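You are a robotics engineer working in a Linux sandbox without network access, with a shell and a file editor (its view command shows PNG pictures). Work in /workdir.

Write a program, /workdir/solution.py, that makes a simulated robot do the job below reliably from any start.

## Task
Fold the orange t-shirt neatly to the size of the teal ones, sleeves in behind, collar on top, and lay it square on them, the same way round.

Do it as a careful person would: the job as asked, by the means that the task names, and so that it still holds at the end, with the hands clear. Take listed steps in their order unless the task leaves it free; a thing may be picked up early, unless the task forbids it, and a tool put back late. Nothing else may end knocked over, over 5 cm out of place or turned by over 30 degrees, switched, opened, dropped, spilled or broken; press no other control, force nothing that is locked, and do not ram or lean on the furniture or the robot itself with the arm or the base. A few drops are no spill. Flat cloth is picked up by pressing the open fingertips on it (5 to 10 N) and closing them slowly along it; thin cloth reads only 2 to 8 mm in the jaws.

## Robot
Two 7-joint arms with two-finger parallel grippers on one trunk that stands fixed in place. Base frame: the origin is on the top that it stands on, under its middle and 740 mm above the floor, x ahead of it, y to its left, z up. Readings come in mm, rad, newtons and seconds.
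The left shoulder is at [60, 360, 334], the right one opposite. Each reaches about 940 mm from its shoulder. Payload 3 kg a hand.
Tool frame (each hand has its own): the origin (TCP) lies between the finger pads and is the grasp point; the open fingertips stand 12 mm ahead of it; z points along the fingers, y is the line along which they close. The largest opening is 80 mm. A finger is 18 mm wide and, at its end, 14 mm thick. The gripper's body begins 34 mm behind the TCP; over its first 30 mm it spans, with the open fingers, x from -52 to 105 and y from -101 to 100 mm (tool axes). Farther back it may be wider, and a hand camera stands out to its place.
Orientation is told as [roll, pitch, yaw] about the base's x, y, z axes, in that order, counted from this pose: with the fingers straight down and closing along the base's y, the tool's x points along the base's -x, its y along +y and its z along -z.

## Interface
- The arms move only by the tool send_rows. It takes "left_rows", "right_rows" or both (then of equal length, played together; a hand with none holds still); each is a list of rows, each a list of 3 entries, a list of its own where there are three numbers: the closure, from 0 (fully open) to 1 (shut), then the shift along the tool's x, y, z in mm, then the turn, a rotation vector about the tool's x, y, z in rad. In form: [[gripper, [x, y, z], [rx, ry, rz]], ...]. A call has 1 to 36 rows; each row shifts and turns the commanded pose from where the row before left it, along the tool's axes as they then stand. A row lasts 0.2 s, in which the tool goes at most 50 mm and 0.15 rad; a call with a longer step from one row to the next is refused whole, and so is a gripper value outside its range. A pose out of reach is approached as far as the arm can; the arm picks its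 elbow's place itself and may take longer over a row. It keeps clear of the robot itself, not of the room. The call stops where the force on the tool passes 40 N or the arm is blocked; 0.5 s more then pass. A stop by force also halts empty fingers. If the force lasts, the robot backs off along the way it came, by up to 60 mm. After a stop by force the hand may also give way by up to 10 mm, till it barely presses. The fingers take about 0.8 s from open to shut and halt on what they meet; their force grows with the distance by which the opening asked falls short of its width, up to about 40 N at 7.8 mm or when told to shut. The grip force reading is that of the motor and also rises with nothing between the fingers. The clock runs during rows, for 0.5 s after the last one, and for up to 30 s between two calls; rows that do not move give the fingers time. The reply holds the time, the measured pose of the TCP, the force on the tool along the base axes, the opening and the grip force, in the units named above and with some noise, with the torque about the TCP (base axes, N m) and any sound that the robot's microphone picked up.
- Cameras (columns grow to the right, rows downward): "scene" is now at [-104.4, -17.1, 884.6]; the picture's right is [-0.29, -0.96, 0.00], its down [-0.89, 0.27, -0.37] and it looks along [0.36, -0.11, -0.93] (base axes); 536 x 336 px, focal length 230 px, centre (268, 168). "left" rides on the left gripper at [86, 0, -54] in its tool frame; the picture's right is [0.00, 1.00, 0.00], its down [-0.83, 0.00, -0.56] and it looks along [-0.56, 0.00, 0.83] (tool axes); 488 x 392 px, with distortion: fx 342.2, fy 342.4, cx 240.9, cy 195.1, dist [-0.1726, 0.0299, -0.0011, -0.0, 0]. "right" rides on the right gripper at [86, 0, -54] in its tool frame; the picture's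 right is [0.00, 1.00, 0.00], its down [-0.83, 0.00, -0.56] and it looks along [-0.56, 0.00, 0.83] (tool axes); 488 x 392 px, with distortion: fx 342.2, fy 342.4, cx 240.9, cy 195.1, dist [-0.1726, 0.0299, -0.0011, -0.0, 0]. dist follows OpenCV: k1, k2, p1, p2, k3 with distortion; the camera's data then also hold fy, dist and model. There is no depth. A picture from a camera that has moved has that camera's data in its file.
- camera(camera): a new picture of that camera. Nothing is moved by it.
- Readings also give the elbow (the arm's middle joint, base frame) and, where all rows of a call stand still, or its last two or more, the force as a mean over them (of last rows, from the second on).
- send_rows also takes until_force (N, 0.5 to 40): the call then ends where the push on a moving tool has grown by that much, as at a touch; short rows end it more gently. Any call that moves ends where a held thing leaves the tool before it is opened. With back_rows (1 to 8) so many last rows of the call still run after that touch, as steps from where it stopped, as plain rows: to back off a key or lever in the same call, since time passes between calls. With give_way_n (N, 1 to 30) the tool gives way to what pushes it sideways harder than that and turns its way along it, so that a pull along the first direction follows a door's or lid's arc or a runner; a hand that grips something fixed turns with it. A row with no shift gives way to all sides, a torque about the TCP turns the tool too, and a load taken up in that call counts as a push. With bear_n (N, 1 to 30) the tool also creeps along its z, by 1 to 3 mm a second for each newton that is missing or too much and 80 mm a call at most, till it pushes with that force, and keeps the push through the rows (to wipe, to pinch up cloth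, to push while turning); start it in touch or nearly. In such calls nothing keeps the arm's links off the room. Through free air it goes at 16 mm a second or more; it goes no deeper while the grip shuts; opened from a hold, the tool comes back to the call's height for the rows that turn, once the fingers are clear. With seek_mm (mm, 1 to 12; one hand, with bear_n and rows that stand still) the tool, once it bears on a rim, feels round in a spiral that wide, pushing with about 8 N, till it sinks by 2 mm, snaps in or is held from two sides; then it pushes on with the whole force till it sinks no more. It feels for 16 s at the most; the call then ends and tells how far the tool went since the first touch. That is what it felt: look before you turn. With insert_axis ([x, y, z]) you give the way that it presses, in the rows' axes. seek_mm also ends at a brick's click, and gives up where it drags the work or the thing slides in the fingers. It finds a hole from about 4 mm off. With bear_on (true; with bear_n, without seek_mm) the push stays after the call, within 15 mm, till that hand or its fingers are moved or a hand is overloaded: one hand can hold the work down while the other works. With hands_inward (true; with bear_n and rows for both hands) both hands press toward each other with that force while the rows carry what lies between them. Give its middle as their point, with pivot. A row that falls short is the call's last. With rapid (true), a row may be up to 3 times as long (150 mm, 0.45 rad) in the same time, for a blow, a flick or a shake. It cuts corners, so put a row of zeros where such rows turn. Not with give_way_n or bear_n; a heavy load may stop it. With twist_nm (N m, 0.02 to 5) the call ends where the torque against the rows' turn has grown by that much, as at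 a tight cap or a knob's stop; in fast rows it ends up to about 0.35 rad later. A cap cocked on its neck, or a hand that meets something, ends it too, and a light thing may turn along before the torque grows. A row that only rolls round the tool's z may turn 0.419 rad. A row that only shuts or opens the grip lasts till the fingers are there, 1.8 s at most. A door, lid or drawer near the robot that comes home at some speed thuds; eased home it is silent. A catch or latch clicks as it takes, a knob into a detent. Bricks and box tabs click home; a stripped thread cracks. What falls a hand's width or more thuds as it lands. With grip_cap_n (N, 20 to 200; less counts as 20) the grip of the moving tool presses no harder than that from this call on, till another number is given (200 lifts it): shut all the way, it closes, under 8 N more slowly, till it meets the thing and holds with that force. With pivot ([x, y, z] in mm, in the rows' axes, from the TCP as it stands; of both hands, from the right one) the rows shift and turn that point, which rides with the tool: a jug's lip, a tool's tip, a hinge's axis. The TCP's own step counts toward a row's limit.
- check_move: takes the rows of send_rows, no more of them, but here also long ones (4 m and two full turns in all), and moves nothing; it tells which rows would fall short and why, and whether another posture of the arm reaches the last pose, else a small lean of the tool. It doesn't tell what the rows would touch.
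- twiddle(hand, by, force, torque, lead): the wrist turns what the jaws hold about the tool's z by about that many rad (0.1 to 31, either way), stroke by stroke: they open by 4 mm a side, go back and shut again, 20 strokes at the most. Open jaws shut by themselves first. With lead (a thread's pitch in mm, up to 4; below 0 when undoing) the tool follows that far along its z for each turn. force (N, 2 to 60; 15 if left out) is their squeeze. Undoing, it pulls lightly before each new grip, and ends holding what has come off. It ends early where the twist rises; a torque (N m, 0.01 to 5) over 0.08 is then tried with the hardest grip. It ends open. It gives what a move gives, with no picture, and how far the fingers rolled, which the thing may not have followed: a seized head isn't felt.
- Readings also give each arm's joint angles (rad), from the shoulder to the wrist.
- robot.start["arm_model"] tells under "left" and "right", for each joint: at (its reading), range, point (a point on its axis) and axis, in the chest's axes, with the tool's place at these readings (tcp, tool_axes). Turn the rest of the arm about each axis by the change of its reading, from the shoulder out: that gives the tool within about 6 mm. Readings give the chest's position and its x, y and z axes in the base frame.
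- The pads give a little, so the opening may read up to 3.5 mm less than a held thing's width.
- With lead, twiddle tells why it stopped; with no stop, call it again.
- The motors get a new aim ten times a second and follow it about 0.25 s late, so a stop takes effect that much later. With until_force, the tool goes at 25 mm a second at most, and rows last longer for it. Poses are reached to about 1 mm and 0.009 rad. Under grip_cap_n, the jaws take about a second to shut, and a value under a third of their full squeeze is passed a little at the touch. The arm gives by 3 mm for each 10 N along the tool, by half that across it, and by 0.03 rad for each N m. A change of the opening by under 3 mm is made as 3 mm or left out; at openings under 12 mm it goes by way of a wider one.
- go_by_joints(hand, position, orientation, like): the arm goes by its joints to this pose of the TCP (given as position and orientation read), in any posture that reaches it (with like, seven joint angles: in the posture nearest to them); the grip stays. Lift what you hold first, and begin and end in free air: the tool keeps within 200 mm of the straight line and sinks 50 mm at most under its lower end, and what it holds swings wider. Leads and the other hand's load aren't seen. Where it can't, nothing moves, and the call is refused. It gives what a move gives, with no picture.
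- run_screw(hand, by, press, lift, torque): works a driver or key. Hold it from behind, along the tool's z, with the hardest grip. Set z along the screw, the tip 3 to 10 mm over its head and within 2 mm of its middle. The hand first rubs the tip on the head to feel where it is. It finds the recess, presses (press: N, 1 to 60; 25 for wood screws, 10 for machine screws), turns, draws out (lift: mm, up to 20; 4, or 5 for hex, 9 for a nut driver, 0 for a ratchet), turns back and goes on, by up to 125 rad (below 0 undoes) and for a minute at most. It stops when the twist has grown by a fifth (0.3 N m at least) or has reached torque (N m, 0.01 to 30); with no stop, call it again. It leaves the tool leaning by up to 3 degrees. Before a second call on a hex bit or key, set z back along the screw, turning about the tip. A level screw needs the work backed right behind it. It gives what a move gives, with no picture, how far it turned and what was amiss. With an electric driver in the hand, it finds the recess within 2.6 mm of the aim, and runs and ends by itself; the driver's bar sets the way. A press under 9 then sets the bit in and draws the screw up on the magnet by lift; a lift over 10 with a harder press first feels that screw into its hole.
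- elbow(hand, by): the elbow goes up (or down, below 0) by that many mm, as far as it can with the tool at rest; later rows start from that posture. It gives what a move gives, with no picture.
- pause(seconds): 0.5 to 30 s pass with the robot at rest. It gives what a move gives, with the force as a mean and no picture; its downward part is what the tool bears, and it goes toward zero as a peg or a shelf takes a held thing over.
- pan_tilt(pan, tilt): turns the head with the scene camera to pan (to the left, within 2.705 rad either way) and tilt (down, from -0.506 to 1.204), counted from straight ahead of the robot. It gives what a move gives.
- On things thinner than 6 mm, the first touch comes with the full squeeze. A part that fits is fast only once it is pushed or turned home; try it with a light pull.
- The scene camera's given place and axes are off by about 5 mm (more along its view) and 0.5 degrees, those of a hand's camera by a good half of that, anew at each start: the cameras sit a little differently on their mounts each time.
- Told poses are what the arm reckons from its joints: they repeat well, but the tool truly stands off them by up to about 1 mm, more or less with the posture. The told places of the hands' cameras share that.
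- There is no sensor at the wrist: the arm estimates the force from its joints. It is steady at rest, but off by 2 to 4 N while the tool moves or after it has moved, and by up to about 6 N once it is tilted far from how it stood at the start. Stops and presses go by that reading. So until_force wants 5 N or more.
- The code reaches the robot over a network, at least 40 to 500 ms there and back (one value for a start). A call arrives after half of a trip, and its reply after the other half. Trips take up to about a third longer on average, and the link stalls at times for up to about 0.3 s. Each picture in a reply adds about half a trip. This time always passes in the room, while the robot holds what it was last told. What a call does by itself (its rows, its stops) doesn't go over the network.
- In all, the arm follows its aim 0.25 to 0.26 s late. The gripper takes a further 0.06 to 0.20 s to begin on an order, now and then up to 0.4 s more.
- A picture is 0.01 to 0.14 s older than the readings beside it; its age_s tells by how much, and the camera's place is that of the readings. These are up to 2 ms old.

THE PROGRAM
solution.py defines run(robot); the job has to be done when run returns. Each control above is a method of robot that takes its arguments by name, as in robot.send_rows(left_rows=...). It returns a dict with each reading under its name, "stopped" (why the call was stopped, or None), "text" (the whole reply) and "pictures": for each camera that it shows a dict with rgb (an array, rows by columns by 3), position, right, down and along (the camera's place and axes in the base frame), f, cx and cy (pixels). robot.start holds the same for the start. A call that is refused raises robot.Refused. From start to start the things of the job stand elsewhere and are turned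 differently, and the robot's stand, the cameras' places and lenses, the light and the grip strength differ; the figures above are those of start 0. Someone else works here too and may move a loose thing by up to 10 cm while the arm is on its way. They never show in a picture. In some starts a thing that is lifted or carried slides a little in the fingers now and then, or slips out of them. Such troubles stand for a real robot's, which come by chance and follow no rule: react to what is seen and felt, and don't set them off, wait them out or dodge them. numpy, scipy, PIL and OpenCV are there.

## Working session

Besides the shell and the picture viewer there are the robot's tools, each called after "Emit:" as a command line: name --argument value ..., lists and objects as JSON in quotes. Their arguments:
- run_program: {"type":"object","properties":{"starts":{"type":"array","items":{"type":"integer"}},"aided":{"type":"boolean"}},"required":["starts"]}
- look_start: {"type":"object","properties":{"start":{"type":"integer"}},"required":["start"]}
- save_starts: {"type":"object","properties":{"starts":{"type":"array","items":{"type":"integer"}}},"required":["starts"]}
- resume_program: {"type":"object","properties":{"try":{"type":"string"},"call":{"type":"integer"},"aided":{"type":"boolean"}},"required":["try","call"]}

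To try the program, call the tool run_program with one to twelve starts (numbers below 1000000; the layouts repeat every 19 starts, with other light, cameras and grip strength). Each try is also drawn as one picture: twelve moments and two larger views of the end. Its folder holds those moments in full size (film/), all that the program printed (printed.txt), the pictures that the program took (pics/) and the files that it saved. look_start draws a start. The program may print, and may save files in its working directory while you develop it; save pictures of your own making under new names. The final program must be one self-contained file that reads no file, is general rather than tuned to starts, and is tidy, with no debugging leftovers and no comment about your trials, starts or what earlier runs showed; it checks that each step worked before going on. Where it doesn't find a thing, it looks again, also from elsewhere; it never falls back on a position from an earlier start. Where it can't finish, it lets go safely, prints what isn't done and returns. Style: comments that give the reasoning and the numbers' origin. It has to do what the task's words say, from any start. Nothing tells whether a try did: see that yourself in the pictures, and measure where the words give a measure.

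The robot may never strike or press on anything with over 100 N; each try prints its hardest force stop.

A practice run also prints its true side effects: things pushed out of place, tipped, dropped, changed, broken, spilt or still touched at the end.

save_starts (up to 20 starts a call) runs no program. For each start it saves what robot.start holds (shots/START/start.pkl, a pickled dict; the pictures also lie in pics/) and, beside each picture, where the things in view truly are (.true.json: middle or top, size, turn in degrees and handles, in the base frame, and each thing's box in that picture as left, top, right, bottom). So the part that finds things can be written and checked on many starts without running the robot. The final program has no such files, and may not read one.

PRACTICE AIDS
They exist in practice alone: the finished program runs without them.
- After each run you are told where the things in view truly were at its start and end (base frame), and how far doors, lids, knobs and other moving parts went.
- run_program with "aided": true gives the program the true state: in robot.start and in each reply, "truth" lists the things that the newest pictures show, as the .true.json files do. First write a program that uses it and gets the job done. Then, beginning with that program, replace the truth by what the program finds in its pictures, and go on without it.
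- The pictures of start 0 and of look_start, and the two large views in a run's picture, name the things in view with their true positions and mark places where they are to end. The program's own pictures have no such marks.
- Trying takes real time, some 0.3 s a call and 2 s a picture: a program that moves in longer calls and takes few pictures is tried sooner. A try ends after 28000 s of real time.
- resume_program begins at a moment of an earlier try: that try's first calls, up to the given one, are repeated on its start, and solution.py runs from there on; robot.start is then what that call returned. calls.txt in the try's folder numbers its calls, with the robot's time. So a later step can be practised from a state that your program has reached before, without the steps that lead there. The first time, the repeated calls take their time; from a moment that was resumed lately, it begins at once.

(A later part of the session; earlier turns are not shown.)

```bash
cd /workdir/src; cat d_spread.py
```

```text
# ------------------------------------------------------------- the table

# The flat shirt, as its pictures measure it: from the collar to the hem, across
# the body, and between the places where two hands pinch its cuffs.
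LENGTH, WIDTH, CUFF_SPAN = 450.0, 320.0, 430.0
PILE_TOP = 42.0  # two shirts of 21 mm
AHEAD = vec(1, 0)


class Table:
    """What is known of the place of work, and the ways to look at it."""

    def __init__(self, arms):
        self.arms = arms
        self.edge, self.free_edge, self.wall = 480.0, False, np.inf
        self.pile = self.home = None
        self.cloth_outline = np.zeros((0, 2))  # as last seen
        self.side = 1    # of the pile: left or right
        self.lane = 0.0  # y of the line along which the shirt is laid out

    def view_from(self, hand, x, y, z, height=3.0):
        """Look straight down from a hand; a pitch of 0.59 undoes its camera's slant."""
        arms = self.arms
        if not arms.holds(other(hand)):
            arms.park(other(hand))
        # The fingers go 105 mm beyond the place, out of the way; the camera stands 35 mm short of them.
        swing = heading(vec(x, y) - SHOULDER[hand])
        yaw = swing if SIDE[hand] * swing > 0 else 0.0
        out = max(norm(vec(x, y) + 105 * way(yaw) - SHOULDER[hand]), 340)
        tip = vec(*(SHOULDER[hand] + out * unit(vec(x, y) + 105 * way(yaw) - SHOULDER[hand])), z)
        axes = tool_axes(pitch=0.59, yaw=yaw)
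        if norm(arms.pose(hand)[0] - tip) > 30 and not arms.jump(hand, tip, axes):
            arms.park(hand)
            arms.jump(hand, tip, axes)
        return View(arms.picture(hand), height)

    def cloth_in(self, view):
        return Patch(view.orange & (PLACES[..., 0] > -120) & (PLACES[..., 0] < self.edge + 40))

    def look(self, hand, y=None, height=3.0):
        """A view of the whole lane, and the shirt in it."""
        view = self.view_from(hand, max(self.edge - 175, 215), self.lane if y is None else y, 440, height)
        cloth = self.cloth_in(view)
        if cloth.area < 8000:
            raise Trouble("the shirt is not where it was laid")
        return view, cloth

    def trim_camera(self, view):
        """Look again from the same place, turned by a quarter: a camera that is off shows the heap elsewhere."""
        arms, first = self.arms, view.picture
        height = arms.aim["right"][0][2]
        yaws = heading(first["down"]) + vec(1.5, -1.2, 1.0, -0.8)
        if not any(arms.jump("right", (*(first["position"][:2] + 35 * way(yaw)), height), tool_axes(pitch=0.59, yaw=yaw))
                   for yaw in yaws):
            return view
        view, second = View(arms.picture("right")), view
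        axes = [np.array([v.picture["right"][:2], v.picture["down"][:2]]).T for v in (view, second)]
        error = np.linalg.solve(axes[0] - axes[1], self.cloth_in(view).middle - self.cloth_in(second).middle)
        log('trim', error)
        if norm(error) > 10:  # no mount is that far off: the heap has been moved
            return view
        arms.trim["right"] = -error
        return View(arms.picture("right"))

    def floor(self, place):
        return PILE_TOP if self.pile.outside(place) < 0 else 0.0

    def find_shirt(self):
        """Search the table, then look from right above, where a heap's height doesn't shift its outline."""
        for hand, y in (("right", 0), ("right", -250), ("left", 300), ("left", 560)):
            cloth = self.cloth_in(self.view_from(hand, 270, y, 440))
            if cloth.area > 8000:
                hand = "right" if cloth.middle[1] < 230 else "left"
                view = self.view_from(hand, max(cloth.middle[0], 195), cloth.middle[1],
                                      380 + 60 * (cloth.area > 45000), 3 + self.floor(cloth.middle))
                if hand == "right" and hand not in self.arms.trim and not self.floor(cloth.middle):
                    view = self.trim_camera(view)
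                return view, self.cloth_in(view)
        raise Trouble("the orange shirt is nowhere to be seen")

    def find_pile(self, expected=None, loaded=False):
        """Search from where it should be, until a view from above shows all of it."""
        tries = [vec(300, 430), vec(180, 600), vec(280, 100), vec(250, -200), vec(300, -430)]
        if self.pile:
            tries.insert(0, self.pile.middle)
        if expected is not None:
            tries.insert(0, expected[:2])
        for place in tries:
            for _ in range(2):
                view = self.view_from("left" if place[1] > 60 else "right", *place, 400, PILE_TOP - 10 + 15 * loaded)
                teal = Patch(view.teal | view.orange & loaded)
                if teal.area < 4000:
                    break
                whole = view.seen[morph(teal.mask, cv2.MORPH_DILATE, 6)].all()
                if whole and teal.area > 27000 and norm(teal.middle - place) < 130:
                    self.pile = Box(teal, -way(expected[2]) if loaded else None)
                    if loaded:  # the orange collar hides the teal one's hollow and shifts the middle
                        self.pile.middle -= np.clip((self.pile.length - 215) / 2, 0, 15) * self.pile.top
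                    return
                place = teal.middle
        raise Trouble("the teal shirts are nowhere to be seen")

    def farthest_pile(self):
        """The x up to which the pile's middle is safe: over the table, and with room for a hand behind it."""
        return self.edge - (54 if self.free_edge else 115)

    def survey(self):
        """Find the pile, the table's far edge, and a lane with room for the sleeves."""
        self.arms.robot.pan_tilt(pan=0.0, tilt=1.15)
        for hand, (tip, _) in self.arms.aim.items():  # a hand may start close to a wall
            if tip[0] > 480:
                self.arms.yielding({hand: [((480, tip[1], max(tip[2], 250)),)]})
        self.find_pile()
        self.home = pose_of(self.pile)
        view = self.view_from("right", 290, 0, 440, 0)
        self.edge, self.free_edge = View(self.arms.picture("scene"), 0).far_edge()
        closer, free = view.far_edge()  # the head's camera errs by up to 25 mm
        self.edge = closer if free and abs(closer - self.edge) < 45 else self.edge - 20
        if not self.free_edge:
            self.wall, self.edge = self.edge, self.edge - 100  # the gripper's body has to stay off the wall
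        # Both hands work best before the robot's middle, so the lane leaves that to the pile,
        # as far as the table is deep enough for an arm to work right before its own shoulder.
        self.side = 1 if self.pile.middle[1] > 0 else -1
        self.lane = -self.side * float(np.interp(self.edge, [350, 400, 450, 490], [0, 35, 60, 100]))

    def check_unmoved(self, hand, cloth, place):
        """The hovering hand has to see the cloth around a place as it was seen before."""
        view = View(self.arms.picture(hand))
        near = view.seen & (np.linalg.norm(PLACES - place, axis=-1) < 50) & (view.light > np.log(45))
        near &= ~morph(cloth.mask, cv2.MORPH_GRADIENT, 10)
        if near.sum() > 100 and np.mean(view.orange[near] != cloth.mask[near]) > 0.3:
            raise Missed("the shirt has been moved")


def again(arms, step, *values):
    """Do a step that begins with a look; after a missed pinch, let go and do it anew."""
    free = [hand for hand in SIDE if not arms.holds(hand)]
    for _ in range(2):
        try:
            return step(*values)
        except Missed:
            arms.let_go([hand for hand in free if arms.aim[hand][0][2] < 100])
    return step(*values)


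def side_by_side(arms, points, origin, turn=0.0, rolls=(0.0, 0.0), tilt=0.0):
    """Waypoints (along, half span, height, least lean) for two hands that close along a line.

    The line starts at `origin` and heads by `turn`. The cameras point outward;
    `rolls` part the left and the right wrist over a narrow span, and the left
    hand is higher than the right one by `tilt`.
    """
    ways, ahead = {hand: [] for hand in SIDE}, way(turn)
    last = {hand: arms.aim[hand][0] for hand in SIDE}
    for along, half, height, *least in points:
        goal = {hand: vec(*(along * ahead + side * half * left_of(ahead)), height + side * tilt / 2) + origin
                for hand, side in SIDE.items()}
        count = int(np.ceil(max(max(norm(goal[h] - last[h]) for h in SIDE), 1) / 108))
        for (hand, side), roll in zip(SIDE.items(), rolls):
            upright = lean(side * left_of(ahead), roll) @ tool_axes(yaw=turn + side * CAMERA_OUT)
            for part in np.arange(1, count + 1) / count:
                tip = last[hand] + (goal[hand] - last[hand]) * part
                ways[hand].append((tip, eased(hand, tip, upright, ahead, *least)))
        last = goal
    return ways


# ------------------------------------------------- from a heap to a flat shirt

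HIGH = 520.0  # of two hands from which the shirt hangs clear of the table, whatever they hold


class Spreading:
    """Cuff, other cuff, hem: each hold shows the corners for the next one."""

    def __init__(self, arms, table):
        self.arms, self.table = arms, table
        self.misses = 0
        self.origin = (0, table.lane, 0)

    def run(self):
        """Hung by its cuffs, the shirt has to face away from the robot, so that its print then lies on top.

        If it doesn't, the right hand begins anew with the hem's left corner, which turns it round.
        """
        arms, table = self.arms, self.table
        again(arms, self.take_loose_corner)
        for _ in range(4):
            held = self.draw_out()
            if again(arms, self.take_other_cuff, held):
                self.lay_by_cuffs()
            else:
                self.walk(self.take_far_end())
            arms.let_go([hand for hand in SIDE if arms.holds(hand)])
            view, cloth = table.look("right")
            log('laid', self.hem(view, cloth) is not None, view.kite(cloth)[0])
            if self.hem(view, cloth) and view.kite(cloth)[0] is not None:
                return self.lay_by_hem(again(arms, self.take_hem))
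            again(arms, self.take_extreme, "right", table.lane, unit((1.3, 1)))
        raise Trouble("the shirt does not open out")

    def take(self, hand, cloth, place, across, opening):
        self.arms.hover(hand, place, across)
        self.table.check_unmoved(hand, cloth, place)
        self.arms.pinch({hand: place}, opening, self.table.floor(place))

    def take_corner(self, hand, cloth, corner):
        """Pinch across the last 16 mm of a corner (more after a miss), so that no other layer comes along.

        A fingertip that stands on a thick fold would pass over the thin corner,
        so the hand is turned till both stand as far from the cloth as they can.
        """
        inward = cloth.inward(corner, 30)
        place, room = corner + (7 + 5 * self.misses) * inward, ndimage.distance_transform_edt(~cloth.mask)
        room -= ndimage.distance_transform_edt(cloth.mask)

        def clearance(across):
            return min(at(room, place + u * across + v * left_of(across)) for u in (-32, -20, 20, 32) for v in (-9, 9))

        ways = [way(heading(inward) + np.pi / 2 + turn) for turn in (0, 0.1, -0.1, 0.2, -0.2, 0.3, -0.3, 0.4, -0.4)]
        self.misses = min(self.misses + 1, 3)
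        self.take(hand, cloth, place, max(ways, key=clearance), 36)
        self.misses = 0

    def take_outermost(self, hand, view, cloth, reach):
        """Of the corners on the table, take the one with the most `reach`; stitches, the mark of a cuff or the hem, count 12 mm."""
        reach = np.where(cloth.outline[:, 0] < self.table.edge - 12, reach, -1e3)
        score = reach + 250 * np.minimum(ndimage.maximum_filter1d(stitching(view, cloth), 29, mode="wrap"), 0.05)
        corners = list(cloth.corners())
        if reach[corners].max(initial=-1e3) < reach.max() - 40:  # the far end is blunt
            corners.append(np.argmax(reach))
        for corner in sorted(corners, key=lambda corner: -score[corner])[:4]:
            try:
                return self.take_corner(hand, cloth, cloth.outline[corner])
            except OutOfReach:
                self.misses = 0
        raise Trouble("no corner of the shirt is within reach")

    def take_loose_corner(self):
        view, cloth = self.table.find_shirt()
        self.take_outermost("right", view, cloth, np.linalg.norm(cloth.outline - cloth.middle, axis=1))

    def take_extreme(self, hand, y, direction):
        view, cloth = self.table.look(hand, y)
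        self.take_outermost(hand, view, cloth, cloth.outline @ direction)

    def draw_out(self):
        """Hang the shirt from the right hand and drag it out along the table into a wedge."""
        arms, table = self.arms, self.table
        x, lane = min(table.edge - 140, 330), max(table.lane, -70)
        start, end = vec(x, lane + 120, 500), vec(min(table.edge - 70, 340), lane - 300, 60)
        top = vec(max(x, 300), lane + 70, 570)  # from a cuff to the far hem corner is 535 mm
        points = [(tip, eased("right", tip, tool_axes(yaw=np.pi / 2 - 0.25))) for tip in (top, start, (start + end) / 2, end)]
        arms.carry({"right": [(arms.aim["right"][0] + [0, 0, 110],), points[0], (None, None, None, 3)] + points[1:]}, 42)
        return end[:2]

    def drag_aside(self):
        """Pull the shirt off the pile, or out of whatever state a failed try left, by a pinch well inside it."""
        arms, table = self.arms, self.table
        _, cloth = table.find_shirt()
        depth = CELL * ndimage.distance_transform_edt(cloth.mask & (PLACES[..., 0] < table.edge))
        level = np.minimum(depth, abs(table.pile.outside(PLACES)) - 10)  # both fingers on the pile, or off it
        places = places_of(level >= min(level.max(), 35))
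        place = places[np.argmin(np.linalg.norm(places - [300, table.lane], axis=1))]
        arms.park("left")
        arms.hover("right", place, AHEAD)
        arms.move({"right": [((*place, table.floor(place) + 55), None, 50.0)]})
        # How many layers lie here is not known, so the touch is felt for.
        arms.yielding({"right": [((*place, table.floor(place) + 1),)]}, 10, until_force=8)
        arms.shut(["right"])
        self.draw_out()
        arms.let_go(["right"])

    def take_other_cuff(self, held):
        """A shirt that was dragged by a cuff may lie open: the print about 240 mm from
        the hand, and the other cuff as far beyond it on the collar's side."""
        view, cloth = self.table.look("left", held[1] + 340)
        kite, tail = view.kite(cloth)
        log('wedge', kite, tail)
        if tail is None or abs(tail[0]) < 0.7 or not 195 < norm(kite - held) < 300:
            return False
        corner = cloth.extreme(vec(-0.8 * np.sign(tail[0]), 1))
        if norm(corner - kite) < 185:  # the sleeve has rolled under
            return False
        inward = cloth.inward(corner, 35)
        self.take("left", cloth, corner + 15 * inward, inward, 34)
        return True

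    def take_far_end(self):
        """Drag the wedge on till all of it slides, and take the corner that then trails alone; returns the half span."""
        arms = self.arms
        tip, axes = arms.aim["right"]
        arms.carry({"right": [(tip + [0, -100, 50], axes), (tip + [0, -200, 10], axes)]})
        again(arms, self.take_extreme, "left", tip[1] + 200, vec(0, 1))
        return norm(arms.aim["left"][0] - arms.aim["right"][0]) / 2 - 10

    def hang(self, half):
        """Stretch the shirt between the hands till its top hardly sags; returns the half span and its lowest z, y."""
        arms, lane = self.arms, self.table.lane
        x = min(self.table.edge + (60 if self.table.free_edge else -30), 430)
        arms.carry(side_by_side(arms, [(x - 30, half - 25, 330)], self.origin), 42)
        for _ in range(3):
            arms.carry(side_by_side(arms, [(x, half, HIGH)] * 4, self.origin), 42)
            view = upright_view(arms.picture("scene"), x)
            cloth = Patch(view.orange & (abs(PLACES[..., 1] - lane) < half + 60) & (PLACES[..., 0] > -10))
            if cloth.area < 10000:
                raise Trouble("the shirt does not hang between the hands")
            sag = HIGH - cloth.points[abs(cloth.points[:, 1] - lane) < 20, 0].max(initial=HIGH - 150)
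            taut = min(np.hypot(half, sag) - 6, 250)
            log('hang', round(half), round(sag), cloth.extreme(-AHEAD).round(), cloth.area)
            if taut < half + 8:
                break
            half = taut
        return half, cloth.extreme(-AHEAD)

    def walk(self, half):
        """Open out a shirt that two hands hold anywhere, till its hem lies open.

        What hangs lowest is a single corner, and the hand nearer to it changes to it.
        That leads to a cuff and the opposite end of the hem, and then to both cuffs.
        """
        arms, table = self.arms, self.table
        for _ in range(6):
            half, lowest = self.hang(max(half, 110))
            self.lay_down(half, max(HIGH - lowest[0], 280))
            hand = "left" if lowest[1] > table.lane else "right"
            arms.let_go([hand])
            holder, y = other(hand), table.lane - SIDE[hand] * 260  # out of the way of that hand and its camera
            tip = vec(nearest_x(y) + 20, y, 60)
            arms.carry({holder: [(tip, eased(holder, tip, tool_axes(yaw=SIDE[holder] * CAMERA_OUT), AHEAD))]})
            if self.hem(*table.look(hand, table.lane + SIDE[hand] * 60)):
                return
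            again(arms, self.take_extreme, hand, table.lane + SIDE[hand] * 60, unit((1, 0.15 * SIDE[hand])))
            half = min(norm(lowest - [HIGH, table.lane - SIDE[hand] * half]) / 2 - 22, 245)
        arms.let_go([hand])

    def inward_path(self, half, length, goal):
        """Waypoints that drag a hanging cloth in till its end lies at x = goal.

        Over a free edge the end is first dipped and drawn up over it, so that it
        trails; short of a wall it is set down where it hangs.
        """
        table = self.table
        near = max(nearest_x(abs(table.lane) + half) + 30, 185)
        taut = (near, half, height_for(goal - near, length))
        if not table.free_edge:
            return [(goal, half, length - 10), (goal - 60, half, height_for(60, length) - 10), taut]
        low = max(taut[2], length - 170)
        return [(table.edge + 60, half, length - 100), (table.edge - 40, half, low - 30), taut]

    def lay_down(self, half, length):
        """Lay the hanging shirt on the table, its lowest end flat near the far edge."""
        arms, table = self.arms, self.table
        out, x = table.edge + (60 if table.free_edge else -30), nearest_x(abs(table.lane) + 100) + 20
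        path = self.inward_path(half, length, table.edge - 30)
        arms.carry(side_by_side(arms, [(out, half, length + 35)], self.origin), 42)
        arms.carry(side_by_side(arms, path + [(x + 35, min(half, 130), path[-1][2] * 0.7), (x, 100, 50)], self.origin))

    def lay_by_cuffs(self):
        half, out = CUFF_SPAN / 2, self.table.edge + (60 if self.table.free_edge else -30)
        self.arms.carry(side_by_side(self.arms, [(min(out, 400), half - 25, 330), (out - 40, half, 430)], self.origin), 42)
        self.lay_down(half, 365)  # the hem hangs up to that far under the cuffs

    def hem(self, view, cloth):
        """The hem's two corners, if it is the shirt's far edge: straight, stitched and about its full width."""
        ends = {hand: int(np.argmax(cloth.outline @ (1.3, side))) for hand, side in SIDE.items()}
        corners = {hand: cloth.outline[end] for hand, end in ends.items()}
        hem = corners["left"] - corners["right"]
        if abs(norm(hem) - WIDTH) > 60 or abs(hem[0]) > 110:
            return None
        between = np.arange(ends["right"], ends["left"] + len(cloth.outline) * (ends["left"] < ends["right"]))
        stray = abs((cloth.outline.take(between, 0, mode="wrap") - corners["right"]) @ unit(left_of(hem))).max()
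        stitched = np.median(stitching(view, cloth).take(between, mode="wrap"))  # the hem has 0.09, a fold 0.02
        log('hem', hem.round(), round(stray), stitched.round(3))
        return corners if stray < 35 and stitched > 0.045 else None

    def take_hem(self):
        arms, table = self.arms, self.table
        view, cloth = table.look("right")
        corners = self.hem(view, cloth)
        if not corners:
            raise Trouble("the hem does not lie open")
        inward = {hand: cloth.inward(corner) for hand, corner in corners.items()}
        places = {hand: corners[hand] + 19 * inward[hand] for hand in SIDE}
        for hand in ("right", "left"):
            arms.hover(hand, places[hand], inward[hand])
        table.check_unmoved("left", cloth, places["left"])
        arms.pinch(places, 36)
        return min(norm(places["left"] - places["right"]) / 2 + 4, WIDTH / 2 - 12)

    def lay_by_hem(self, half):
        """Hang the shirt from its hem and lay it on its front, collar and sleeves flat and far.

        The table is shorter than the shirt, so the hem's end is let down in loose
        folds near the robot; the last hang will shake these out.
        """
        arms, table = self.arms, self.table
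        out, goal, length = table.edge + (60 if table.free_edge else -20), table.edge - 20, LENGTH - 25
        x = min(out, 430)
        arms.carry(side_by_side(arms, [(x, half, 120), (x, half, 510), (out, half, 500)], self.origin), 42)
        path = self.inward_path(half, length, goal)
        if table.free_edge:  # drawn low and far over the edge, the sleeves open out
            path[:2] = [(out, half, 200), (out - 90, half, 70), (max(out - 200, 270), half, 70)]
        x = nearest_x(abs(table.lane) + 120) + 10
        arms.carry(side_by_side(arms, path + [(x, 120, height_for(goal - x, length)), (x, 120, 55)], self.origin))
        arms.let_go(SIDE, 36.0)
```

```bash
cd /workdir/src; cat e_fold.py g_main.py z_dev.py
```

```text
# ----------------------------------------------------------------- folding

CREASE = 89.0  # from the shirt's middle: half a teal shirt's width, less 3 mm that a crease spreads
TAPER = 6.0    # the creases draw together by this much in 90 mm, so that the flaps' lower parts hang shut
SPAN = 130.0   # between the hands at the shoulders
TAUT = 336.0   # from the pile's near edge to hands 155 mm over it, which then draw the hem 30 mm onto it
ROLL = 0.33    # parts the two grippers' bodies at the shoulders and keeps their cameras off the table
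STATIONS = np.arange(-90, 91, 10)  # along the pile, where the shirt's sides are measured
PROUD = 10.0


class Folding:
    """The shirt lies on its front, collar far: sleeves in, then collar over hem."""

    def __init__(self, arms, table):
        self.arms, self.table = arms, table
        self.neck = None

    def fold_sleeves(self):
        for side in (-1, 1):
            again(self.arms, self.fold_sleeve, side)
        cloth = self.measure()
        self.table.cloth_outline = cloth.outline
        _, _, across = self.upper_part(cloth, 45, 170)
        log('strip', across.min(), across.max())
        if abs(across).max() > CREASE + 34:
            raise Trouble("a sleeve has fallen back out")

    def measure(self):
        view, cloth = self.table.look("right")
        upper = cloth.points[cloth.points[:, 0] > cloth.points[:, 0].max() - 200]
        self.neck, self.turn, misfit = collar(cloth, upper.mean(0) if self.neck is None else self.neck, AHEAD)
        log('collar', self.neck, self.turn, misfit, view.kite(cloth))
        if view.kite(cloth)[0] is not None:
            raise Trouble("the shirt does not lie on its front")
        if misfit > 7:
            raise Trouble("the collar does not lie flat")
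        return cloth

    def upper_part(self, cloth, first, last):
        """The outline between two distances from the collar: as it lies, and down and across."""
        offset = cloth.outline - self.neck
        down, across = -offset @ way(self.turn), offset @ left_of(way(self.turn))
        part = (down > first) & (down < last)
        return cloth.outline[part], down[part], across[part]

    def fold_sleeve(self, side):
        """The far arm, which has room to lean, turns a sleeve over the back like a page.

        The pinch swings about the crease and comes down 18 mm short, so that the
        shirt stays put; a crease can be drawn in afterwards, but not pushed out.
        """
        arms, hand, cloth = self.arms, "left" if side < 0 else "right", self.measure()
        outline, _, across = self.upper_part(cloth, 112, 140)
        inward, reach = -side * left_of(way(self.turn)), (side * across).max()
        if reach < 150:
            raise Trouble("a sleeve lies under the shirt")
        edge = outline[np.argmax(side * across)]
        log('sleeve', side, reach, edge)
        arms.park(other(hand))
        arms.hover(hand, edge + 14 * inward, inward, 0.0)
        self.table.check_unmoved(hand, cloth, edge)
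        arms.scoop(hand, edge + 14 * inward, inward, 40)
        crease, flap = edge + (reach - CREASE) * inward, reach - 30 - CREASE
        axes, arc = arms.aim[hand][1], []

        def held(place, height, angle):
            tip = vec(*place[:2], height)
            return tip, eased(hand, tip, lean(inward, angle) @ axes, AHEAD)

        for part in np.linspace(0, 1, 7)[1:]:
            radius, angle = flap - 18 * part, np.pi * part
            height = max(radius * np.sin(angle), min(0.45 * flap, 36))
            arc.append(held(crease - radius * np.cos(angle) * inward, height, 0.4 * part))
        # Held high, the crease is a wide loop that spreads once it is let go.
        arms.carry({hand: arc + [held(arc[-1][0], 20, 0.2)]}, 35)
        self.set_crease(hand, side)
        end, leaning = held(arms.aim[hand][0], 28, 0.42)
        arms.yielding({hand: [(end, leaning), (None, None, 30.0), (end + [*(15 * inward), 14], None, 64.0)]})
        tip = end + [*(30 * inward), 100]
        arms.move({hand: [(end + [*(25 * inward), 45],), (tip, eased(hand, tip, axes, AHEAD))]}, slack=50)

    def set_crease(self, hand, side):
        """Draw the held flap in while the other hand watches the crease, 70 and 160 mm from the collar.

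        The crease halves the line from where the pinch took the sleeve, some 125 mm
        from the collar and 230 mm away, to where it holds it now.
        """
        arms, ahead = self.arms, way(self.turn)
        outward = side * left_of(ahead)
        effect = np.array([[0.5, (down - 125) / 230] for down in (70, 160)])
        for _ in range(3):
            view = self.table.view_from(other(hand), *(self.neck - 130 * ahead + 280 * outward), 400, 6)
            cloth = self.table.cloth_in(view)
            creases = vec(*((side * self.upper_part(cloth, down - 12, down + 12)[2]).max(initial=0) for down in (70, 160)))
            excess = creases - [CREASE, CREASE - TAPER]
            if creases.min() < 70:  # the gripper hides one of them
                excess[:] = excess.max()
            log('crease', side, creases)
            if excess.max() < 4:
                return
            pull = np.clip(np.linalg.solve(effect, excess), [0, -20], [45, 20])
            tip = arms.aim[hand][0] + [*(pull[1] * ahead - pull[0] * outward), 0]
            arms.carry({hand: [(tip, eased(hand, tip, arms.aim[hand][1], AHEAD))]}, 20)

    def take_shoulders(self):
        """Straddle the shoulder line just inside each crease, deep enough to catch the flap.

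        Rolled, the camera of the hand beside the pile would dip onto it. So that hand
        pinches upright, and rises a little before it makes room for the other.
        """
        arms, table = self.arms, self.table
        cloth = self.measure()
        ahead, first = way(self.turn), "left" if table.side > 0 else "right"
        second, outward = other(first), table.side * left_of(way(self.turn))
        places = {hand: self.neck - 37 * ahead + side * SPAN / 2 * left_of(ahead) for hand, side in SIDE.items()}

        def rolled(hand, tip, roll):
            axes = lean(SIDE[hand] * left_of(ahead), roll) @ tool_axes(yaw=self.turn + SIDE[hand] * CAMERA_OUT)
            return tip, eased(hand, tip, axes, AHEAD)

        for hand, tip, roll in ((second, (*(places[second] - 90 * outward), 140), ROLL), (first, (*places[first], 130), 0)):
            if not arms.jump(hand, *rolled(hand, tip, roll)):
                raise Trouble("the %s hand can't reach the shoulder" % hand)
        table.check_unmoved(first, cloth, places[first])
        arms.move({first: [((*places[first], 75), rolled(first, (*places[first], 20), 0)[1])]})
        arms.pinch({first: places[first]}, 74)
        arms.carry({first: [((*places[first], 22),), rolled(first, (*(places[first] - 3 * outward), 36), ROLL)]}, 15)
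        arms.move({second: [((*places[second], 75), rolled(second, (*places[second], 20), ROLL)[1])]})
        arms.pinch({second: places[second]}, 74)

    def head_error(self):
        """How far the head's camera misplaces the pile, which a hand has seen from right above."""
        for hand in SIDE:
            self.arms.park(hand)
        teal = Patch(View(self.arms.picture("scene"), PILE_TOP / 2).teal)
        error = Box(teal, self.table.pile.top).middle - self.table.pile.middle if teal.area > 30000 else vec(0, 0)
        log('head error', error, teal.area)
        return error

    def lower_half(self, origin, turn):
        """Where the hem lies and where the sides, as the head sees them."""
        view = View(self.arms.picture("scene"), PILE_TOP + 6)
        along = (PLACES - origin) @ way(turn)
        cloth = Patch(view.orange & (along > -90) & (along < 120))
        if not cloth.area:
            raise Trouble("the hem does not lie on the pile")
        offsets = cloth.points - origin
        hem, sides = np.percentile(offsets @ way(turn), 2), np.percentile(offsets @ left_of(way(turn)), [0.5, 99.5])
        log('lower half', round(hem), sides.round())
        return hem, sides

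    def over_pile(self, points, pace, cupped=0.0, tilt=0.0, aside=0.0):
        """Carry the strip along the pile. Points: from its near edge, over its top, and the wrists' least lean."""
        pile, ahead = self.table.pile, -self.table.pile.top
        origin = vec(*(pile.middle - pile.length / 2 * ahead + aside * left_of(ahead)), PILE_TOP)
        rolls = ROLL + cupped + self.table.side * vec(-0.13, 0.13)  # the wrist nearer to its shoulder needs the room
        self.arms.carry(side_by_side(self.arms, [(x, SPAN / 2, z, least) for x, z, least in points],
                                     origin, heading(ahead), rolls, tilt), pace)

    def lay_lower_half(self, error):
        """Hang the strip, so that its flaps fall shut, and lay its hem half on the pile.

        The hem is set down a little short and drawn up over the pile's edge, which
        flattens it and sets its place. With both flaps shut it is under 190 mm wide.
        If not, it is hung again with the wrists rolled outward, which cups it; and
        a hand 2 mm higher than the other swings it 1 mm to that side. After the
        second time, up to 22 mm more than the pile's width will do.
        """
        arms, pile = self.arms, self.table.pile
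        near_edge, x, half = pile.middle + pile.length / 2 * pile.top, arms.aim["left"][0][0], SPAN / 2
        arms.carry(side_by_side(arms, [(x - 5, half, 70), (x - 30, half, 270), (max(x - 60, near_edge[0]), half, 500, 0.45)],
                                (0, self.neck[1], 0), 0.0, (ROLL, ROLL)))
        short, cupped, tilt = 5.0, 0.0, 10.0 * self.table.side
        for tries, widest in enumerate((192, 192, 200, 206, 206)):
            # Leaning far ahead, the wrists keep the elbows from swinging back off the table.
            self.over_pile([(150, 330, 0.4)] * (tries > 0) + [(30 - short, 470, 0.6)] * 3, 36, cupped, tilt, tilt / 3)
            self.over_pile([(15 - short, 458, 0.6)] + [(-short, z, 0.6) for z in (450, 445, 440)]
                           + [(15 - short, 400, 0.55), (70, 345, 0.45)], 30, cupped, tilt, tilt / 3)
            self.over_pile([(200, 235, 0.3), (TAUT, 155, 0.25)], 26)
            hem, sides = self.lower_half(near_edge + error, heading(-pile.top))
            if np.ptp(sides) < widest and abs(sides).max() < widest / 2 + 1 + tries and hem < 44:
                break
            short = min(short + max(hem - 36, 0), 30)
            cupped = min(cupped + 0.35 * (np.ptp(sides) > 182), 0.5)
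            tilt = np.clip(tilt - 1.4 * sides.mean(), -30, 30)
        if hem < 16:
            self.over_pile([(TAUT + min(28 - hem, 50), 155, 0.25)], 16)

    def lay_upper_half(self):
        """The hands come back on an arc about the fold, and slip off the shoulders over the pile's near end."""
        arms = self.arms
        for hand in SIDE:  # an elbow that has swung out would fall lower still
            arms.raise_elbow(hand)
        self.over_pile([(250, 180, 0.25), (205, 160, 0.35), (150, 112, 0.35)], 30)
        self.over_pile([(110, 72, 0.35), (84, 46, 0.35), (66, 33, 0.35)], 24)
        back = vec(*self.table.pile.top, 0)
        arms.yielding({hand: [(arms.aim[hand][0] + 18 * back + [0, 0, 5], None, 60.0, 4), (None,)] for hand in SIDE})
        clear = {hand: arms.aim[hand][0] + [10, side * 20, 110] for hand, side in SIDE.items()}
        arms.yielding({hand: [(tip - [10, side * 17, 55], None, 60.0), (tip, eased(hand, tip, arms.aim[hand][1], AHEAD))]
                       for (hand, side), tip in zip(SIDE.items(), clear.values())})

    def stroke(self, height):
        """The pinches leave the shoulders curled up: two open fingers brush them flat toward the collar."""
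        arms, pile = self.arms, self.table.pile
        hand = "right" if self.table.side > 0 else "left"
        arms.park(other(hand))
        axes = lean(-pile.top, 0.15) @ tool_axes(yaw=heading(pile.top))
        points = [(vec(*(pile.middle + along * pile.top), PILE_TOP + z), axes, 80.0) for along, z in
                  ((0, 110), (0, height + 16), (25, height), (140, height - 4), (140, 110))]
        if arms.jump(hand, *points[0][:2]):
            arms.yielding({hand: points[:4]}, 20)
            arms.yielding({hand: points[4:]})

    def look_at_pile(self, offset, height):
        """The hand that saw the pile looks, so that its camera's error cancels."""
        pile = self.table.pile
        view = self.table.view_from("left" if pile.middle[1] > 60 else "right", *(pile.middle + offset), 400, PILE_TOP + height)
        cloth = Patch(view.orange & (pile.outside(PLACES) < 150))
        if cloth.area < 20000:
            raise Trouble("the shirt does not lie on the pile")
        return view, cloth

    def overhang(self, outward):
        """How far the shirt reaches beyond a side of the pile at the STATIONS; seen from outside, where what droops shows."""
        pile = self.table.pile
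        offsets = self.look_at_pile(180 * outward, 10)[1].points - pile.middle
        along = np.clip(offsets @ pile.top, STATIONS[0], STATIONS[-1])
        edge = vec(*((offsets[abs(along - place) <= 5] @ outward).max(initial=0) - HALF[1] for place in STATIONS))
        log('side', np.round(edge).astype(int).tolist())
        return edge

    def tuck(self, outward, along):
        """Two fingers lift what droops over a side of the pile, and press it in between the layers."""
        arms, pile = self.arms, self.table.pile
        hand, place = "left" if outward[1] > 0 else "right", pile.middle + along * pile.top + HALF[1] * outward
        axes = lean(outward, 0.45) @ tool_axes(yaw=heading(-outward))
        points = [(vec(*(place + out * outward), z), axes, 24.0) for out, z in
                  ((55, 110), (55, 20), (24, 24), (12, PILE_TOP + 6), (0, PILE_TOP + 8), (30, PILE_TOP + 12), (55, 110))]
        arms.park(other(hand))
        if arms.jump(hand, *points[0][:2]):
            arms.yielding({hand: points[:2]})
            arms.yielding({hand: points[2:5]}, 10)
            arms.yielding({hand: points[5:]}, 25)

    def neaten_side(self, outward):
        """Tuck in what stands out from the line of a side, a sleeve mostly; returns that side's overhang."""
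        edge = self.overhang(outward)
        for _ in range(2):
            proud = STATIONS[edge > np.clip(np.percentile(edge, 25) + 9, PROUD, 19)]
            if not len(proud):
                break
            for along in np.linspace(proud[0], proud[-1], 2 * int(np.ptp(proud) / 55) + 3)[1::2]:  # the fingers span 52 mm
                self.tuck(outward, along)
            edge = self.overhang(outward)
        return edge

    def faults(self):
        """What keeps the folded shirt from being neat and square on the pile.

        The limits are the task's (25 mm for size and edges, 15 mm for what sticks
        out), less 2 or 3 mm for the measure.
        """
        pile, faults = self.table.pile, []
        edges = [self.neaten_side(outward) for outward in (pile.side, -pile.side)]
        beyond = [edge.max() for edge in edges]
        if any(edge.max() > np.clip(np.median(edge) + 14, 6, 20) for edge in edges):
            faults.append("something sticks out at a side")
        if any(np.percentile(edge, 20) < -22 for edge in edges):
            faults.append("a side falls short of the pile's")
        view, cloth = self.look_at_pile(0, 18)
        along = (cloth.points - pile.middle) @ pile.top
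        ends = vec(np.percentile(along, 99.8) - 117, -np.percentile(along, 0.2) - 110)  # the collar's peaks, the fold
        neck, turn, misfit = collar(cloth, pile.middle, pile.top)
        kite, _ = view.kite(cloth)
        middle = pile.middle + (np.median(edges[0]) - np.median(edges[1])) / 2 * pile.side
        log('edges', ends.round(), np.round(beyond), 'collar', round((neck - middle) @ pile.side), round(wrap(turn - heading(pile.top)), 2),
            round(misfit, 1), 'kite', kite is not None and round((kite - middle) @ pile.side), 'teal', view.teal.sum() * 4)
        if not -22 < sum(beyond) < 22 or abs(ends.sum()) > 22:
            faults.append("it is not the pile's size")
        if abs(ends).max() > 22 or view.teal.sum() * CELL ** 2 > 7000:
            faults.append("it does not cover the pile")
        if misfit > 5 or abs((neck - middle) @ pile.side) > 22 or abs(wrap(turn - heading(pile.top))) > 0.21:
            faults.append("its collar does not lie flat in the middle")
        if kite is None or abs((kite - middle) @ pile.side) > 25:
            faults.append("its front is not smooth and straight")
        return faults

# ------------------------------------------------------------------ the job

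TRIES = 5


def put_down(arms, table):
    """Free both hands, leaving the shirt on the table."""
    carrier = [hand for hand in SIDE if arms.holds(hand) and arms.aim[hand][0][2] > 60][-1:]
    for hand in SIDE:
        if hand not in carrier:
            arms.yielding({hand: [(None, None, 44.0)]})
            arms.yielding({hand: [(arms.aim[hand][0] + [10, SIDE[hand] * 40, 90 * (arms.aim[hand][0][2] < 200)],)]})
    for hand in carrier:
        arms.park(other(hand))
        x, y = min(table.edge - 140, 330), table.lane + 30 * SIDE[hand]
        axes = tool_axes(yaw=SIDE[hand] * CAMERA_OUT)
        arms.yielding({hand: [(tip, eased(hand, tip, axes)) for tip in
                              (vec(max(x, 300), y, 560), vec(x, y + 80, 480), vec(x, y - 120, 60))]})
        arms.yielding({hand: [(None, None, 44.0)]})
        arms.rise(hand)


def fold(arms, table, sliding, anew):
    """One try, from a heap to the folded shirt on the pile; returns its faults."""
    spreading, folding = Spreading(arms, table), Folding(arms, table)
    if anew:
        again(arms, spreading.drag_aside)
        table.find_pile()
        log('== aside')
    if sliding.lack() > 0:
        table.cloth_outline = table.find_shirt()[1].outline
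        sliding.out_of_lane()
        log('== out')
    spreading.run()
    log('== flat')
    folding.fold_sleeves()
    log('== sleeves')
    sliding.beside(folding.neck)
    error = folding.head_error()
    if norm(error) > 25:  # more than that camera errs: the pile has been moved
        table.find_pile()
        sliding.beside(folding.neck)
        error = folding.head_error()
    log('== beside')
    again(arms, folding.take_shoulders)
    folding.lay_lower_half(error)
    folding.lay_upper_half()
    folding.stroke(32)
    faults = folding.faults()
    if faults and not any("side" in fault for fault in faults):  # a curl or a wave may need a closer stroke
        folding.stroke(28)
        faults = folding.faults()
    return faults


def run(robot):
    arms = Arms(Spy(robot))
    table = Table(arms)
    sliding = Sliding(arms, table)
    try:
        table.survey()
    except Trouble as trouble:
        print("The shirt is not folded:", trouble)
        return
    log('edge', table.edge, table.free_edge, table.lane, table.pile.middle)
    for tries in range(TRIES):
        last = tries == TRIES - 1 or arms.last["time"] > LATE
        try:
            faults, on_pile = fold(arms, table, sliding, tries > 0), True
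        except Exception as trouble:
            faults, on_pile = [str(trouble)], False
            log('TROUBLE', trouble, '' if isinstance(trouble, Trouble) else __import__('traceback').format_exc()); arms.picture('scene')
            put_down(arms, table)
        log('ATTEMPT', tries, arms.last['time'], faults)
        if last or not faults:
            break
    for fault in faults:
        print("The shirt is not neatly folded on the pile:", fault)
    try:
        if sliding.touched and not on_pile:
            again(arms, Spreading(arms, table).drag_aside)
            table.cloth_outline = table.find_shirt()[1].outline
            table.find_pile()
        sliding.home(on_pile)
        log('== home')
    except (Trouble, robot.Refused) as trouble:
        print("The pile is not back in its place:", trouble)
        log('TROUBLE', trouble)
        put_down(arms, table)
    for hand in SIDE:
        arms.park(hand)

# ---- development only
import time as _t
def log(*a):
    with open('log.txt','a') as f: print(*a,file=f)
class Spy:
    def __init__(s,r): s._r=r; s.start=r.start; s.Refused=r.Refused; s.t0=_t.time()
    def __getattr__(s,n):
        f=getattr(s._r,n)
        def g(**k):
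            t0=getattr(s,'_t',0) if '_t' in s.__dict__ else 0
            try: L=f(**k)
            except s._r.Refused as e: log('REFUSED',n,k.get('hand'),np.round(k.get('position',0)),str(e)[:160]); raise
            if 'time' in L: s._t=L['time']
            if n=='send_rows' and all(len(v)==1 and v[0][0]==1 for v in k.values()): log('SHUT %.1f'%(L['time']-t0), ' | '.join(l[:200] for l in L['text'].split('\n') if not l.startswith(('left_','right_','chest','head','time')))[:500])
            if n=='camera':
                for t in L.get('truth') or []:
                    if 'orange' in t['name']: log('pic',k['camera'],[[int(x) for x in p] for p in t['own_corners']],t['neck'],t['lies_open'],t['top_z'])
                    elif 'teal' in t['name']: log('  teal',t['centre'],t['yaw'])
            elif n=='check_move':
                if 'every row is in reach' not in L['text']: log('CANT',L['text'][:250].replace('\n',' '))
            else:
                hs=[h for h in SIDE if h+'_rows' in k or k.get('hand')==h]
                def one(h):
                    q=L[h+'_joint angles']; R=tool_axes(*L[h+'_orientation'])
                    return '%s %s F%.0f g%.1f u%.0f q%s'%(h[0],np.round(vec(*L[h+'_position'])+12*R[:,2]).astype(int),L[h+'_ft_force'][2],L[h+'_finger_gap'],-10+316*np.sin(q[1])*np.cos(q[0]),np.round(q,1))
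                log('jump' if n=='go_by_joints' else n[:4],'t=%.1f r=%.0f'%(L['time'],_t.time()-s.t0),*map(one,hs),(L['stopped'] or '')[:90],*[l[:230] for l in L['text'].split('\n') if 'short' in l])
            return L
        return g
```

```bash
cd /workdir/src; cat f_slide.py
```

```text
# -------------------------------------------------------- sliding the pile

HALF = vec(112, 93)  # of the pile: along it and across it
# For each side (collar, right, fold, left): the distance from the pile's middle at which the fingers
# meet it, their opening, and how far to the right and to the left of its middle they can stand on it.
# At the collar they go, shut, into the hollow between the two peaks.
BEARING = ((112, 0.0, 0, 0), (93, 80.0, -45, 32), (97, 80.0, -28, 28), (88, 80.0, -32, 45))
# What stands on the table: both arms' feet, round in front and wider behind, and the mast's.
FEET = np.array([SHOULDER[hand] + offset for hand in SIDE for offset in
                 [72 * way(angle) for angle in np.arange(-1.2, 1.3, 0.3)] + [(x, y) for x in (10, -60, -130) for y in (-92, 92)]]
                + [(37, y) for y in (-40, 0, 40)])
LEFT_TURN = np.array([[0, 1], [-1, 0]])


def pose_of(box):
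    """x, y and the heading from the collar to the fold."""
    return vec(*box.middle, heading(-box.top))


def within(pose, goal, slack):
    return bool((abs(vec(*(pose - goal)[:2], wrap(pose[2] - goal[2]))) < slack).all())


def room_round(poses, places):
    """The least distance between the pile at some poses and some places."""
    offset = places[None] - poses[:, None, :2]
    cos, sin = np.cos(poses[:, 2:]), np.sin(poses[:, 2:])
    along, across = offset[..., 0] * cos + offset[..., 1] * sin, offset[..., 1] * cos - offset[..., 0] * sin
    return np.maximum(abs(along) - HALF[0], abs(across) - HALF[1]).min()


def strain(hand, fingers, wrists):
    """A low wrist is at ease 290 to 650 mm from its shoulder; the arm has to keep off the other one and the mast."""
    out = np.linalg.norm(wrists - SHOULDER[hand], axis=1)
    room = np.linalg.norm(np.vstack([fingers, wrists]) - SHOULDER[other(hand)], axis=1).min()
    mast = np.linalg.norm(wrists, axis=1).min()
    if out.min() < 226 or out.max() > 780 or room < 190 or mast < 135:
        return np.inf
    return 2 * max(290 - out.min(), 0) + max(out.max() - 650, 0) + 3 * max(220 - mast, 0)


class Push:
    """Two open fingers drive the pile by one of its four sides, along an even arc.

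    They slip along the side, so the pile goes square to it, like a cart. The push
    is stable if friction's line of action runs between the fingertips; on a bend
    that line lies outward by 0.7 deep^2 times the curvature.
    """

    def __init__(self, start, side, chord, turn):
        self.start, self.side, self.chord, self.turn = start, side, chord, turn
        self.deep, self.opening, *self.bearing = BEARING[side]
        self.line = -0.7 * self.deep ** 2 * turn / max(chord, 1e-3)
        spread = 4 + self.opening / 5
        self.steerable = chord > 12 and self.bearing[0] - spread < self.line < self.bearing[1] + spread
        self.end = self.at(1.0) if self.steerable else None

    def at(self, part):
        chord = self.chord * part * np.sinc(part * self.turn / 2 / np.pi) / np.sinc(self.turn / 2 / np.pi)
        return self.start + [*(chord * way(self.start[2] + self.side * np.pi / 2 + part * self.turn / 2)), part * self.turn]

    def price(self, table, obstacles, barred):
        """Choose the hand, its lean and its place on the side; infinite if anything is in the way."""
        poses, best = np.array([self.at(part) for part in np.linspace(0, 1, int(self.chord / 30) + 2)]), np.inf
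        if (room_round(poses, obstacles) < min(12, room_round(np.array([self.start, table.home]), obstacles) - 3)
                or poses[:, 0].max() > max(table.farthest_pile(), self.start[0]) + 8
                or abs(poses[:, 1]).max() > max(abs(table.home[1]), 360) + 70):
            return best
        self.poses = np.vstack([poses[:1], poses])
        ahead = np.stack([way(pose[2] + self.side * np.pi / 2) for pose in self.poses])
        aside = ahead @ LEFT_TURN
        hands = [hand for hand in SIDE if not any(
            (hand, self.side) == failed[:2] and norm(failed[2] - self.start[:2]) < 45 for failed in barred)]
        for shift in set(np.clip(self.line + vec(0, -22, 22), *self.bearing)):
            for gap in (32, 12):  # the fingers come down clear of the side
                tips = self.poses[:, :2] - (self.deep + 9) * ahead + shift * aside
                tips[0] -= gap * ahead[0]
                fingers = np.vstack([tips + u * (self.opening / 2 + 10) * aside for u in (-1, 0, 1)])
                if np.linalg.norm(fingers[:, None] - obstacles, axis=-1).min() > 10 + gap / 3:
                    break
            else:
                continue
            # Shut fingers may lean sideways too, which keeps the wrist away from its shoulder.
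            for tilt, roll in [(tilt, roll) for tilt in (0.45, 0.3) for roll in ((0,) if self.opening else (0, 0.35, -0.35))]:
                wrists = tips + 219 * (np.sin(roll) * aside - np.sin(tilt) * ahead)
                if wrists[:, 0].min() < -150 or wrists[:, 0].max() + 70 > table.wall:
                    continue
                for hand in hands:
                    price = (200 + self.chord + 2 * abs(self.line - shift) + self.line ** 2 / 20 + 100 * abs(roll)
                             + 4 * (32 - gap) + strain(hand, fingers, wrists))
                    if price < best:
                        best, self.hand, self.tips, self.tilt, self.roll = price, hand, tips, tilt, roll
        return best

    def waypoints(self, edge):
        """The hand's way, for each of the two ways round that its last joint allows, the easier first.

        The wrist trails, so that only the fingertips touch, and their lowest corner stays 2 mm
        over the table: higher up they would ride on the lower shirt's round edge and pin it.
        Coming in from beyond the table's edge, they keep 4 mm higher till they have passed it.
        """
        height, choices = 2 + 9 * np.sin(self.tilt) + 14 * abs(self.roll), []
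        for flip in (0, np.pi):
            points, joints = [], []
            for tip, pose in zip(self.tips, self.poses):
                ahead = way(pose[2] + self.side * np.pi / 2)
                axes = lean(left_of(ahead), self.roll) @ lean(-ahead, self.tilt) @ tool_axes(yaw=heading(ahead) + flip)
                points.append((vec(*tip, height + 4 * (tip[0] > edge - 45 and ahead[0] < -0.5)), axes))
                # The last joint turns 2.85 rad either way from -0.8; trailing across the arm's plane takes up to 0.6 of that.
                across = SIDE[self.hand] * left_of(unit(tip - SHOULDER[self.hand])) @ ahead
                joints.append(posture(self.hand, *points[-1])[6] + 0.8 + 0.6 * across)
            if np.ptp(joints) < np.pi:
                choices.append((np.abs(joints).max() + 0.5 * (flip == 0), points))  # behind, the camera hangs low
        return [points for _, points in sorted(choices, key=lambda choice: choice[0])]


def aloft(hand, tip, axes, ahead):
    """Two waypoints up from the table, for a hand that has the pile `ahead` of it.

    Rising, the wrist nears its shoulder; so it also draws away to where it has room, 340 mm from it.
    """
    out = (tip - 219 * axes[:, 2])[:2] - SHOULDER[hand]
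    away = unit(out - max(out @ ahead, 0) * ahead) * max(340 - norm(out), 0)
    return [((*(tip[:2] + away / 2), 55), axes), ((*(tip[:2] + away), 125), axes)]


def routes(start, goal, slack):
    """One push that ends near a pose, and pairs of pushes that end on it."""
    turn, offset = wrap(goal[2] - start[2]), goal[:2] - start[:2]
    for side in range(4):
        for bend in turn + slack[2] * vec(0, -0.25, 0.25, -0.5, 0.5):
            push = Push(start, side, offset @ way(start[2] + side * np.pi / 2 + bend / 2), bend)
            if push.steerable and within(push.end, goal, 0.6 * slack):
                yield [push]
        for bend in {turn, *np.round(np.arange(-1.8, 1.81, 0.15), 2)}:
            for then in range(4):
                first, second = start[2] + side * np.pi / 2 + bend / 2, start[2] + then * np.pi / 2 + (bend + turn) / 2
                if abs(np.sin(second - first)) > 0.05:
                    chords = vec(-offset @ left_of(way(second)), offset @ left_of(way(first))) / np.sin(second - first)
                    route = [Push(start, side, chords[0], bend)]
                    if route[0].steerable:
                        route.append(Push(route[0].end, then, chords[1], turn - bend))
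                        if route[1].steerable:
                            yield route


class Sliding:
    """The teal shirts are stiff, so they slide as one, and what lies on them rides along."""

    def __init__(self, arms, table):
        self.arms, self.table = arms, table
        self.touched = False

    def lack(self):
        """The sleeves reach 250 mm from the lane's middle, the gripper that takes one 90 mm more."""
        table = self.table
        return 330 - (table.side * (table.pile.corners()[:, 1] - table.lane)).min()

    def out_of_lane(self):
        table, pose = self.table, pose_of(self.table.pile)
        x = np.clip(pose[0], 310, table.farthest_pile() - 20)
        self.to(vec(x, table.lane + table.side * 455, np.clip(pose[2], -0.05, 0.05)), vec(40, 28, 0.2))

    def beside(self, neck):
        """Bring the pile, its collar toward the robot, as near to the strip as that lets it."""
        table = self.table
        goal = vec(min(table.farthest_pile() - 4, 345), neck[1] + table.side * 218, -0.03 * table.side)
        while room_round(goal + [[0, 0, 0], [-60, 0, 0]], table.cloth_outline) < 26:
            goal[1] += table.side * 4
        self.to(goal, vec(22, 17, 0.18))

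    def home(self, loaded):
        """Back to where the pile lay; by up to 20 mm farther from the robot's feet, so that the shirt stays clear of them."""
        if self.touched:
            home = self.table.home
            shift = np.clip(45 - room_round(home[None], FEET), 0, 20)
            goals = [home + [*(shift * way(angle)), 0] for angle in np.arange(0, 6.2, np.pi / 8)]
            self.to(max(goals, key=lambda goal: room_round(goal[None], FEET)), vec(22 - shift / 4, 22 - shift / 3, 0.24), loaded)

    def to(self, goal, slack, loaded=False):
        """Push and look by turns, till the pile's x, y and heading are within `slack` of a pose."""
        table, barred = self.table, []
        obstacles = FEET if loaded else np.vstack([FEET, table.cloth_outline[::5]])
        if not self.touched:  # someone may have moved it since the first look
            table.find_pile()
            table.home = pose_of(table.pile)
        for tries in range(16):
            pose = pose_of(table.pile)
            log('pile', pose.round(2).tolist(), 'goal', goal.round(2).tolist(), table.pile.length.round(), table.pile.width.round())
            if within(pose, goal, slack * (1.6 if len(barred) > 1 or tries > 9 else 1)):
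                return
            push = self.plan(pose, goal, slack, obstacles, barred)
            expected = self.drive(push)
            if expected is not None:
                self.touched = True
                table.find_pile(expected, loaded)
            if norm(table.pile.middle - pose[:2]) < 6:
                barred.append((push.hand, push.side, pose[:2]))
        raise Trouble("the pile can't be slid into place")

    def plan(self, start, goal, slack, obstacles, barred):
        """The first push of the cheapest way there.

        A best-first search over a few standard pushes; from each pose that it
        reaches, one or two pushes more may end on the goal.
        """
        best, queue, seen = (np.inf, None), [(0.0, 0, 0.0, start, [])], set()
        for _ in range(40):
            if not queue or queue[0][0] > best[0] - 200:
                break
            _, _, spent, pose, before = heapq.heappop(queue)
            for route in routes(pose, goal, slack):
                price = spent + sum(200 + push.chord for push in route)
                for push in route:
                    if price < best[0]:
                        price += push.price(self.table, obstacles, barred) - 200 - push.chord
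                if price < best[0]:
                    best = (price, before + route)
            for push in (Push(pose, side, chord, chord * curve) for side in range(4) for chord in (45, 90, 160, 250)
                         for curve in (-1 / 120, -1 / 300, 0, 1 / 300, 1 / 120)):
                if push.steerable and spent + 900 < best[0]:
                    cell, price = tuple(np.rint(push.end / [25, 25, 0.15])), spent + push.price(self.table, obstacles, barred)
                    if price < np.inf and cell not in seen:
                        seen.add(cell)
                        guess = 400 + norm(push.end[:2] - goal[:2]) + 700 * max(abs(wrap(push.end[2] - goal[2])) - 0.5, 0)
                        heapq.heappush(queue, (price + guess, len(seen), price, push.end, before + [push]))
        if best[1] is None:
            raise Trouble("there is no way to slide the pile")
        log('route', round(best[0]), [(p.hand[0], p.side, p.tilt, p.roll, round(p.chord), p.end.round(2).tolist()) for p in best[1]])
        return best[1][0]

    def drive(self, push):
        """Make a push, or as much of it as the arm can, and tell where the pile should be then.

        Over more than 280 mm the elbow would fall behind, and shut fingers don't
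        hold the pile straight for more than 140; so long pushes are made in parts.
        """
        arms, hand = self.arms, push.hand
        arms.park(other(hand))
        most = 1 / np.ceil(push.chord / (280 if push.opening else 140))
        for part in (most, most / 2):
            for points in push.waypoints(self.table.edge):
                last = 1 + int(np.ceil(part * (len(points) - 2)))
                first_ahead, ahead = (way(push.poses[i][2] + push.side * np.pi / 2) for i in (0, last))
                (start, axes), (half_up, above) = points[0], aloft(hand, *points[0], first_ahead)
                descent = [(*half_up, push.opening), ((*start[:2], 22),), (start, None, None, 2)]

                def retreat(tip, axes):
                    tip = tip - [*(25 * ahead), -8]
                    return [(tip, axes, max(push.opening, 44.0), 2)] + aloft(hand, tip, axes, ahead)

                if arms.jump(hand, *above) and arms.can({hand: descent + points[1:last + 1] + retreat(*points[last])}):
                    arms.yielding({hand: descent})
                    if not arms.last["stopped"]:
                        wary = push.roll or start[0] > self.table.edge
                        arms.yielding({hand: points[1:last + 1]}, 24, **({"until_force": 18} if wary else {}))
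                    arms.yielding({hand: retreat(*arms.aim[hand])})
                    return push.poses[last]
        return None
```

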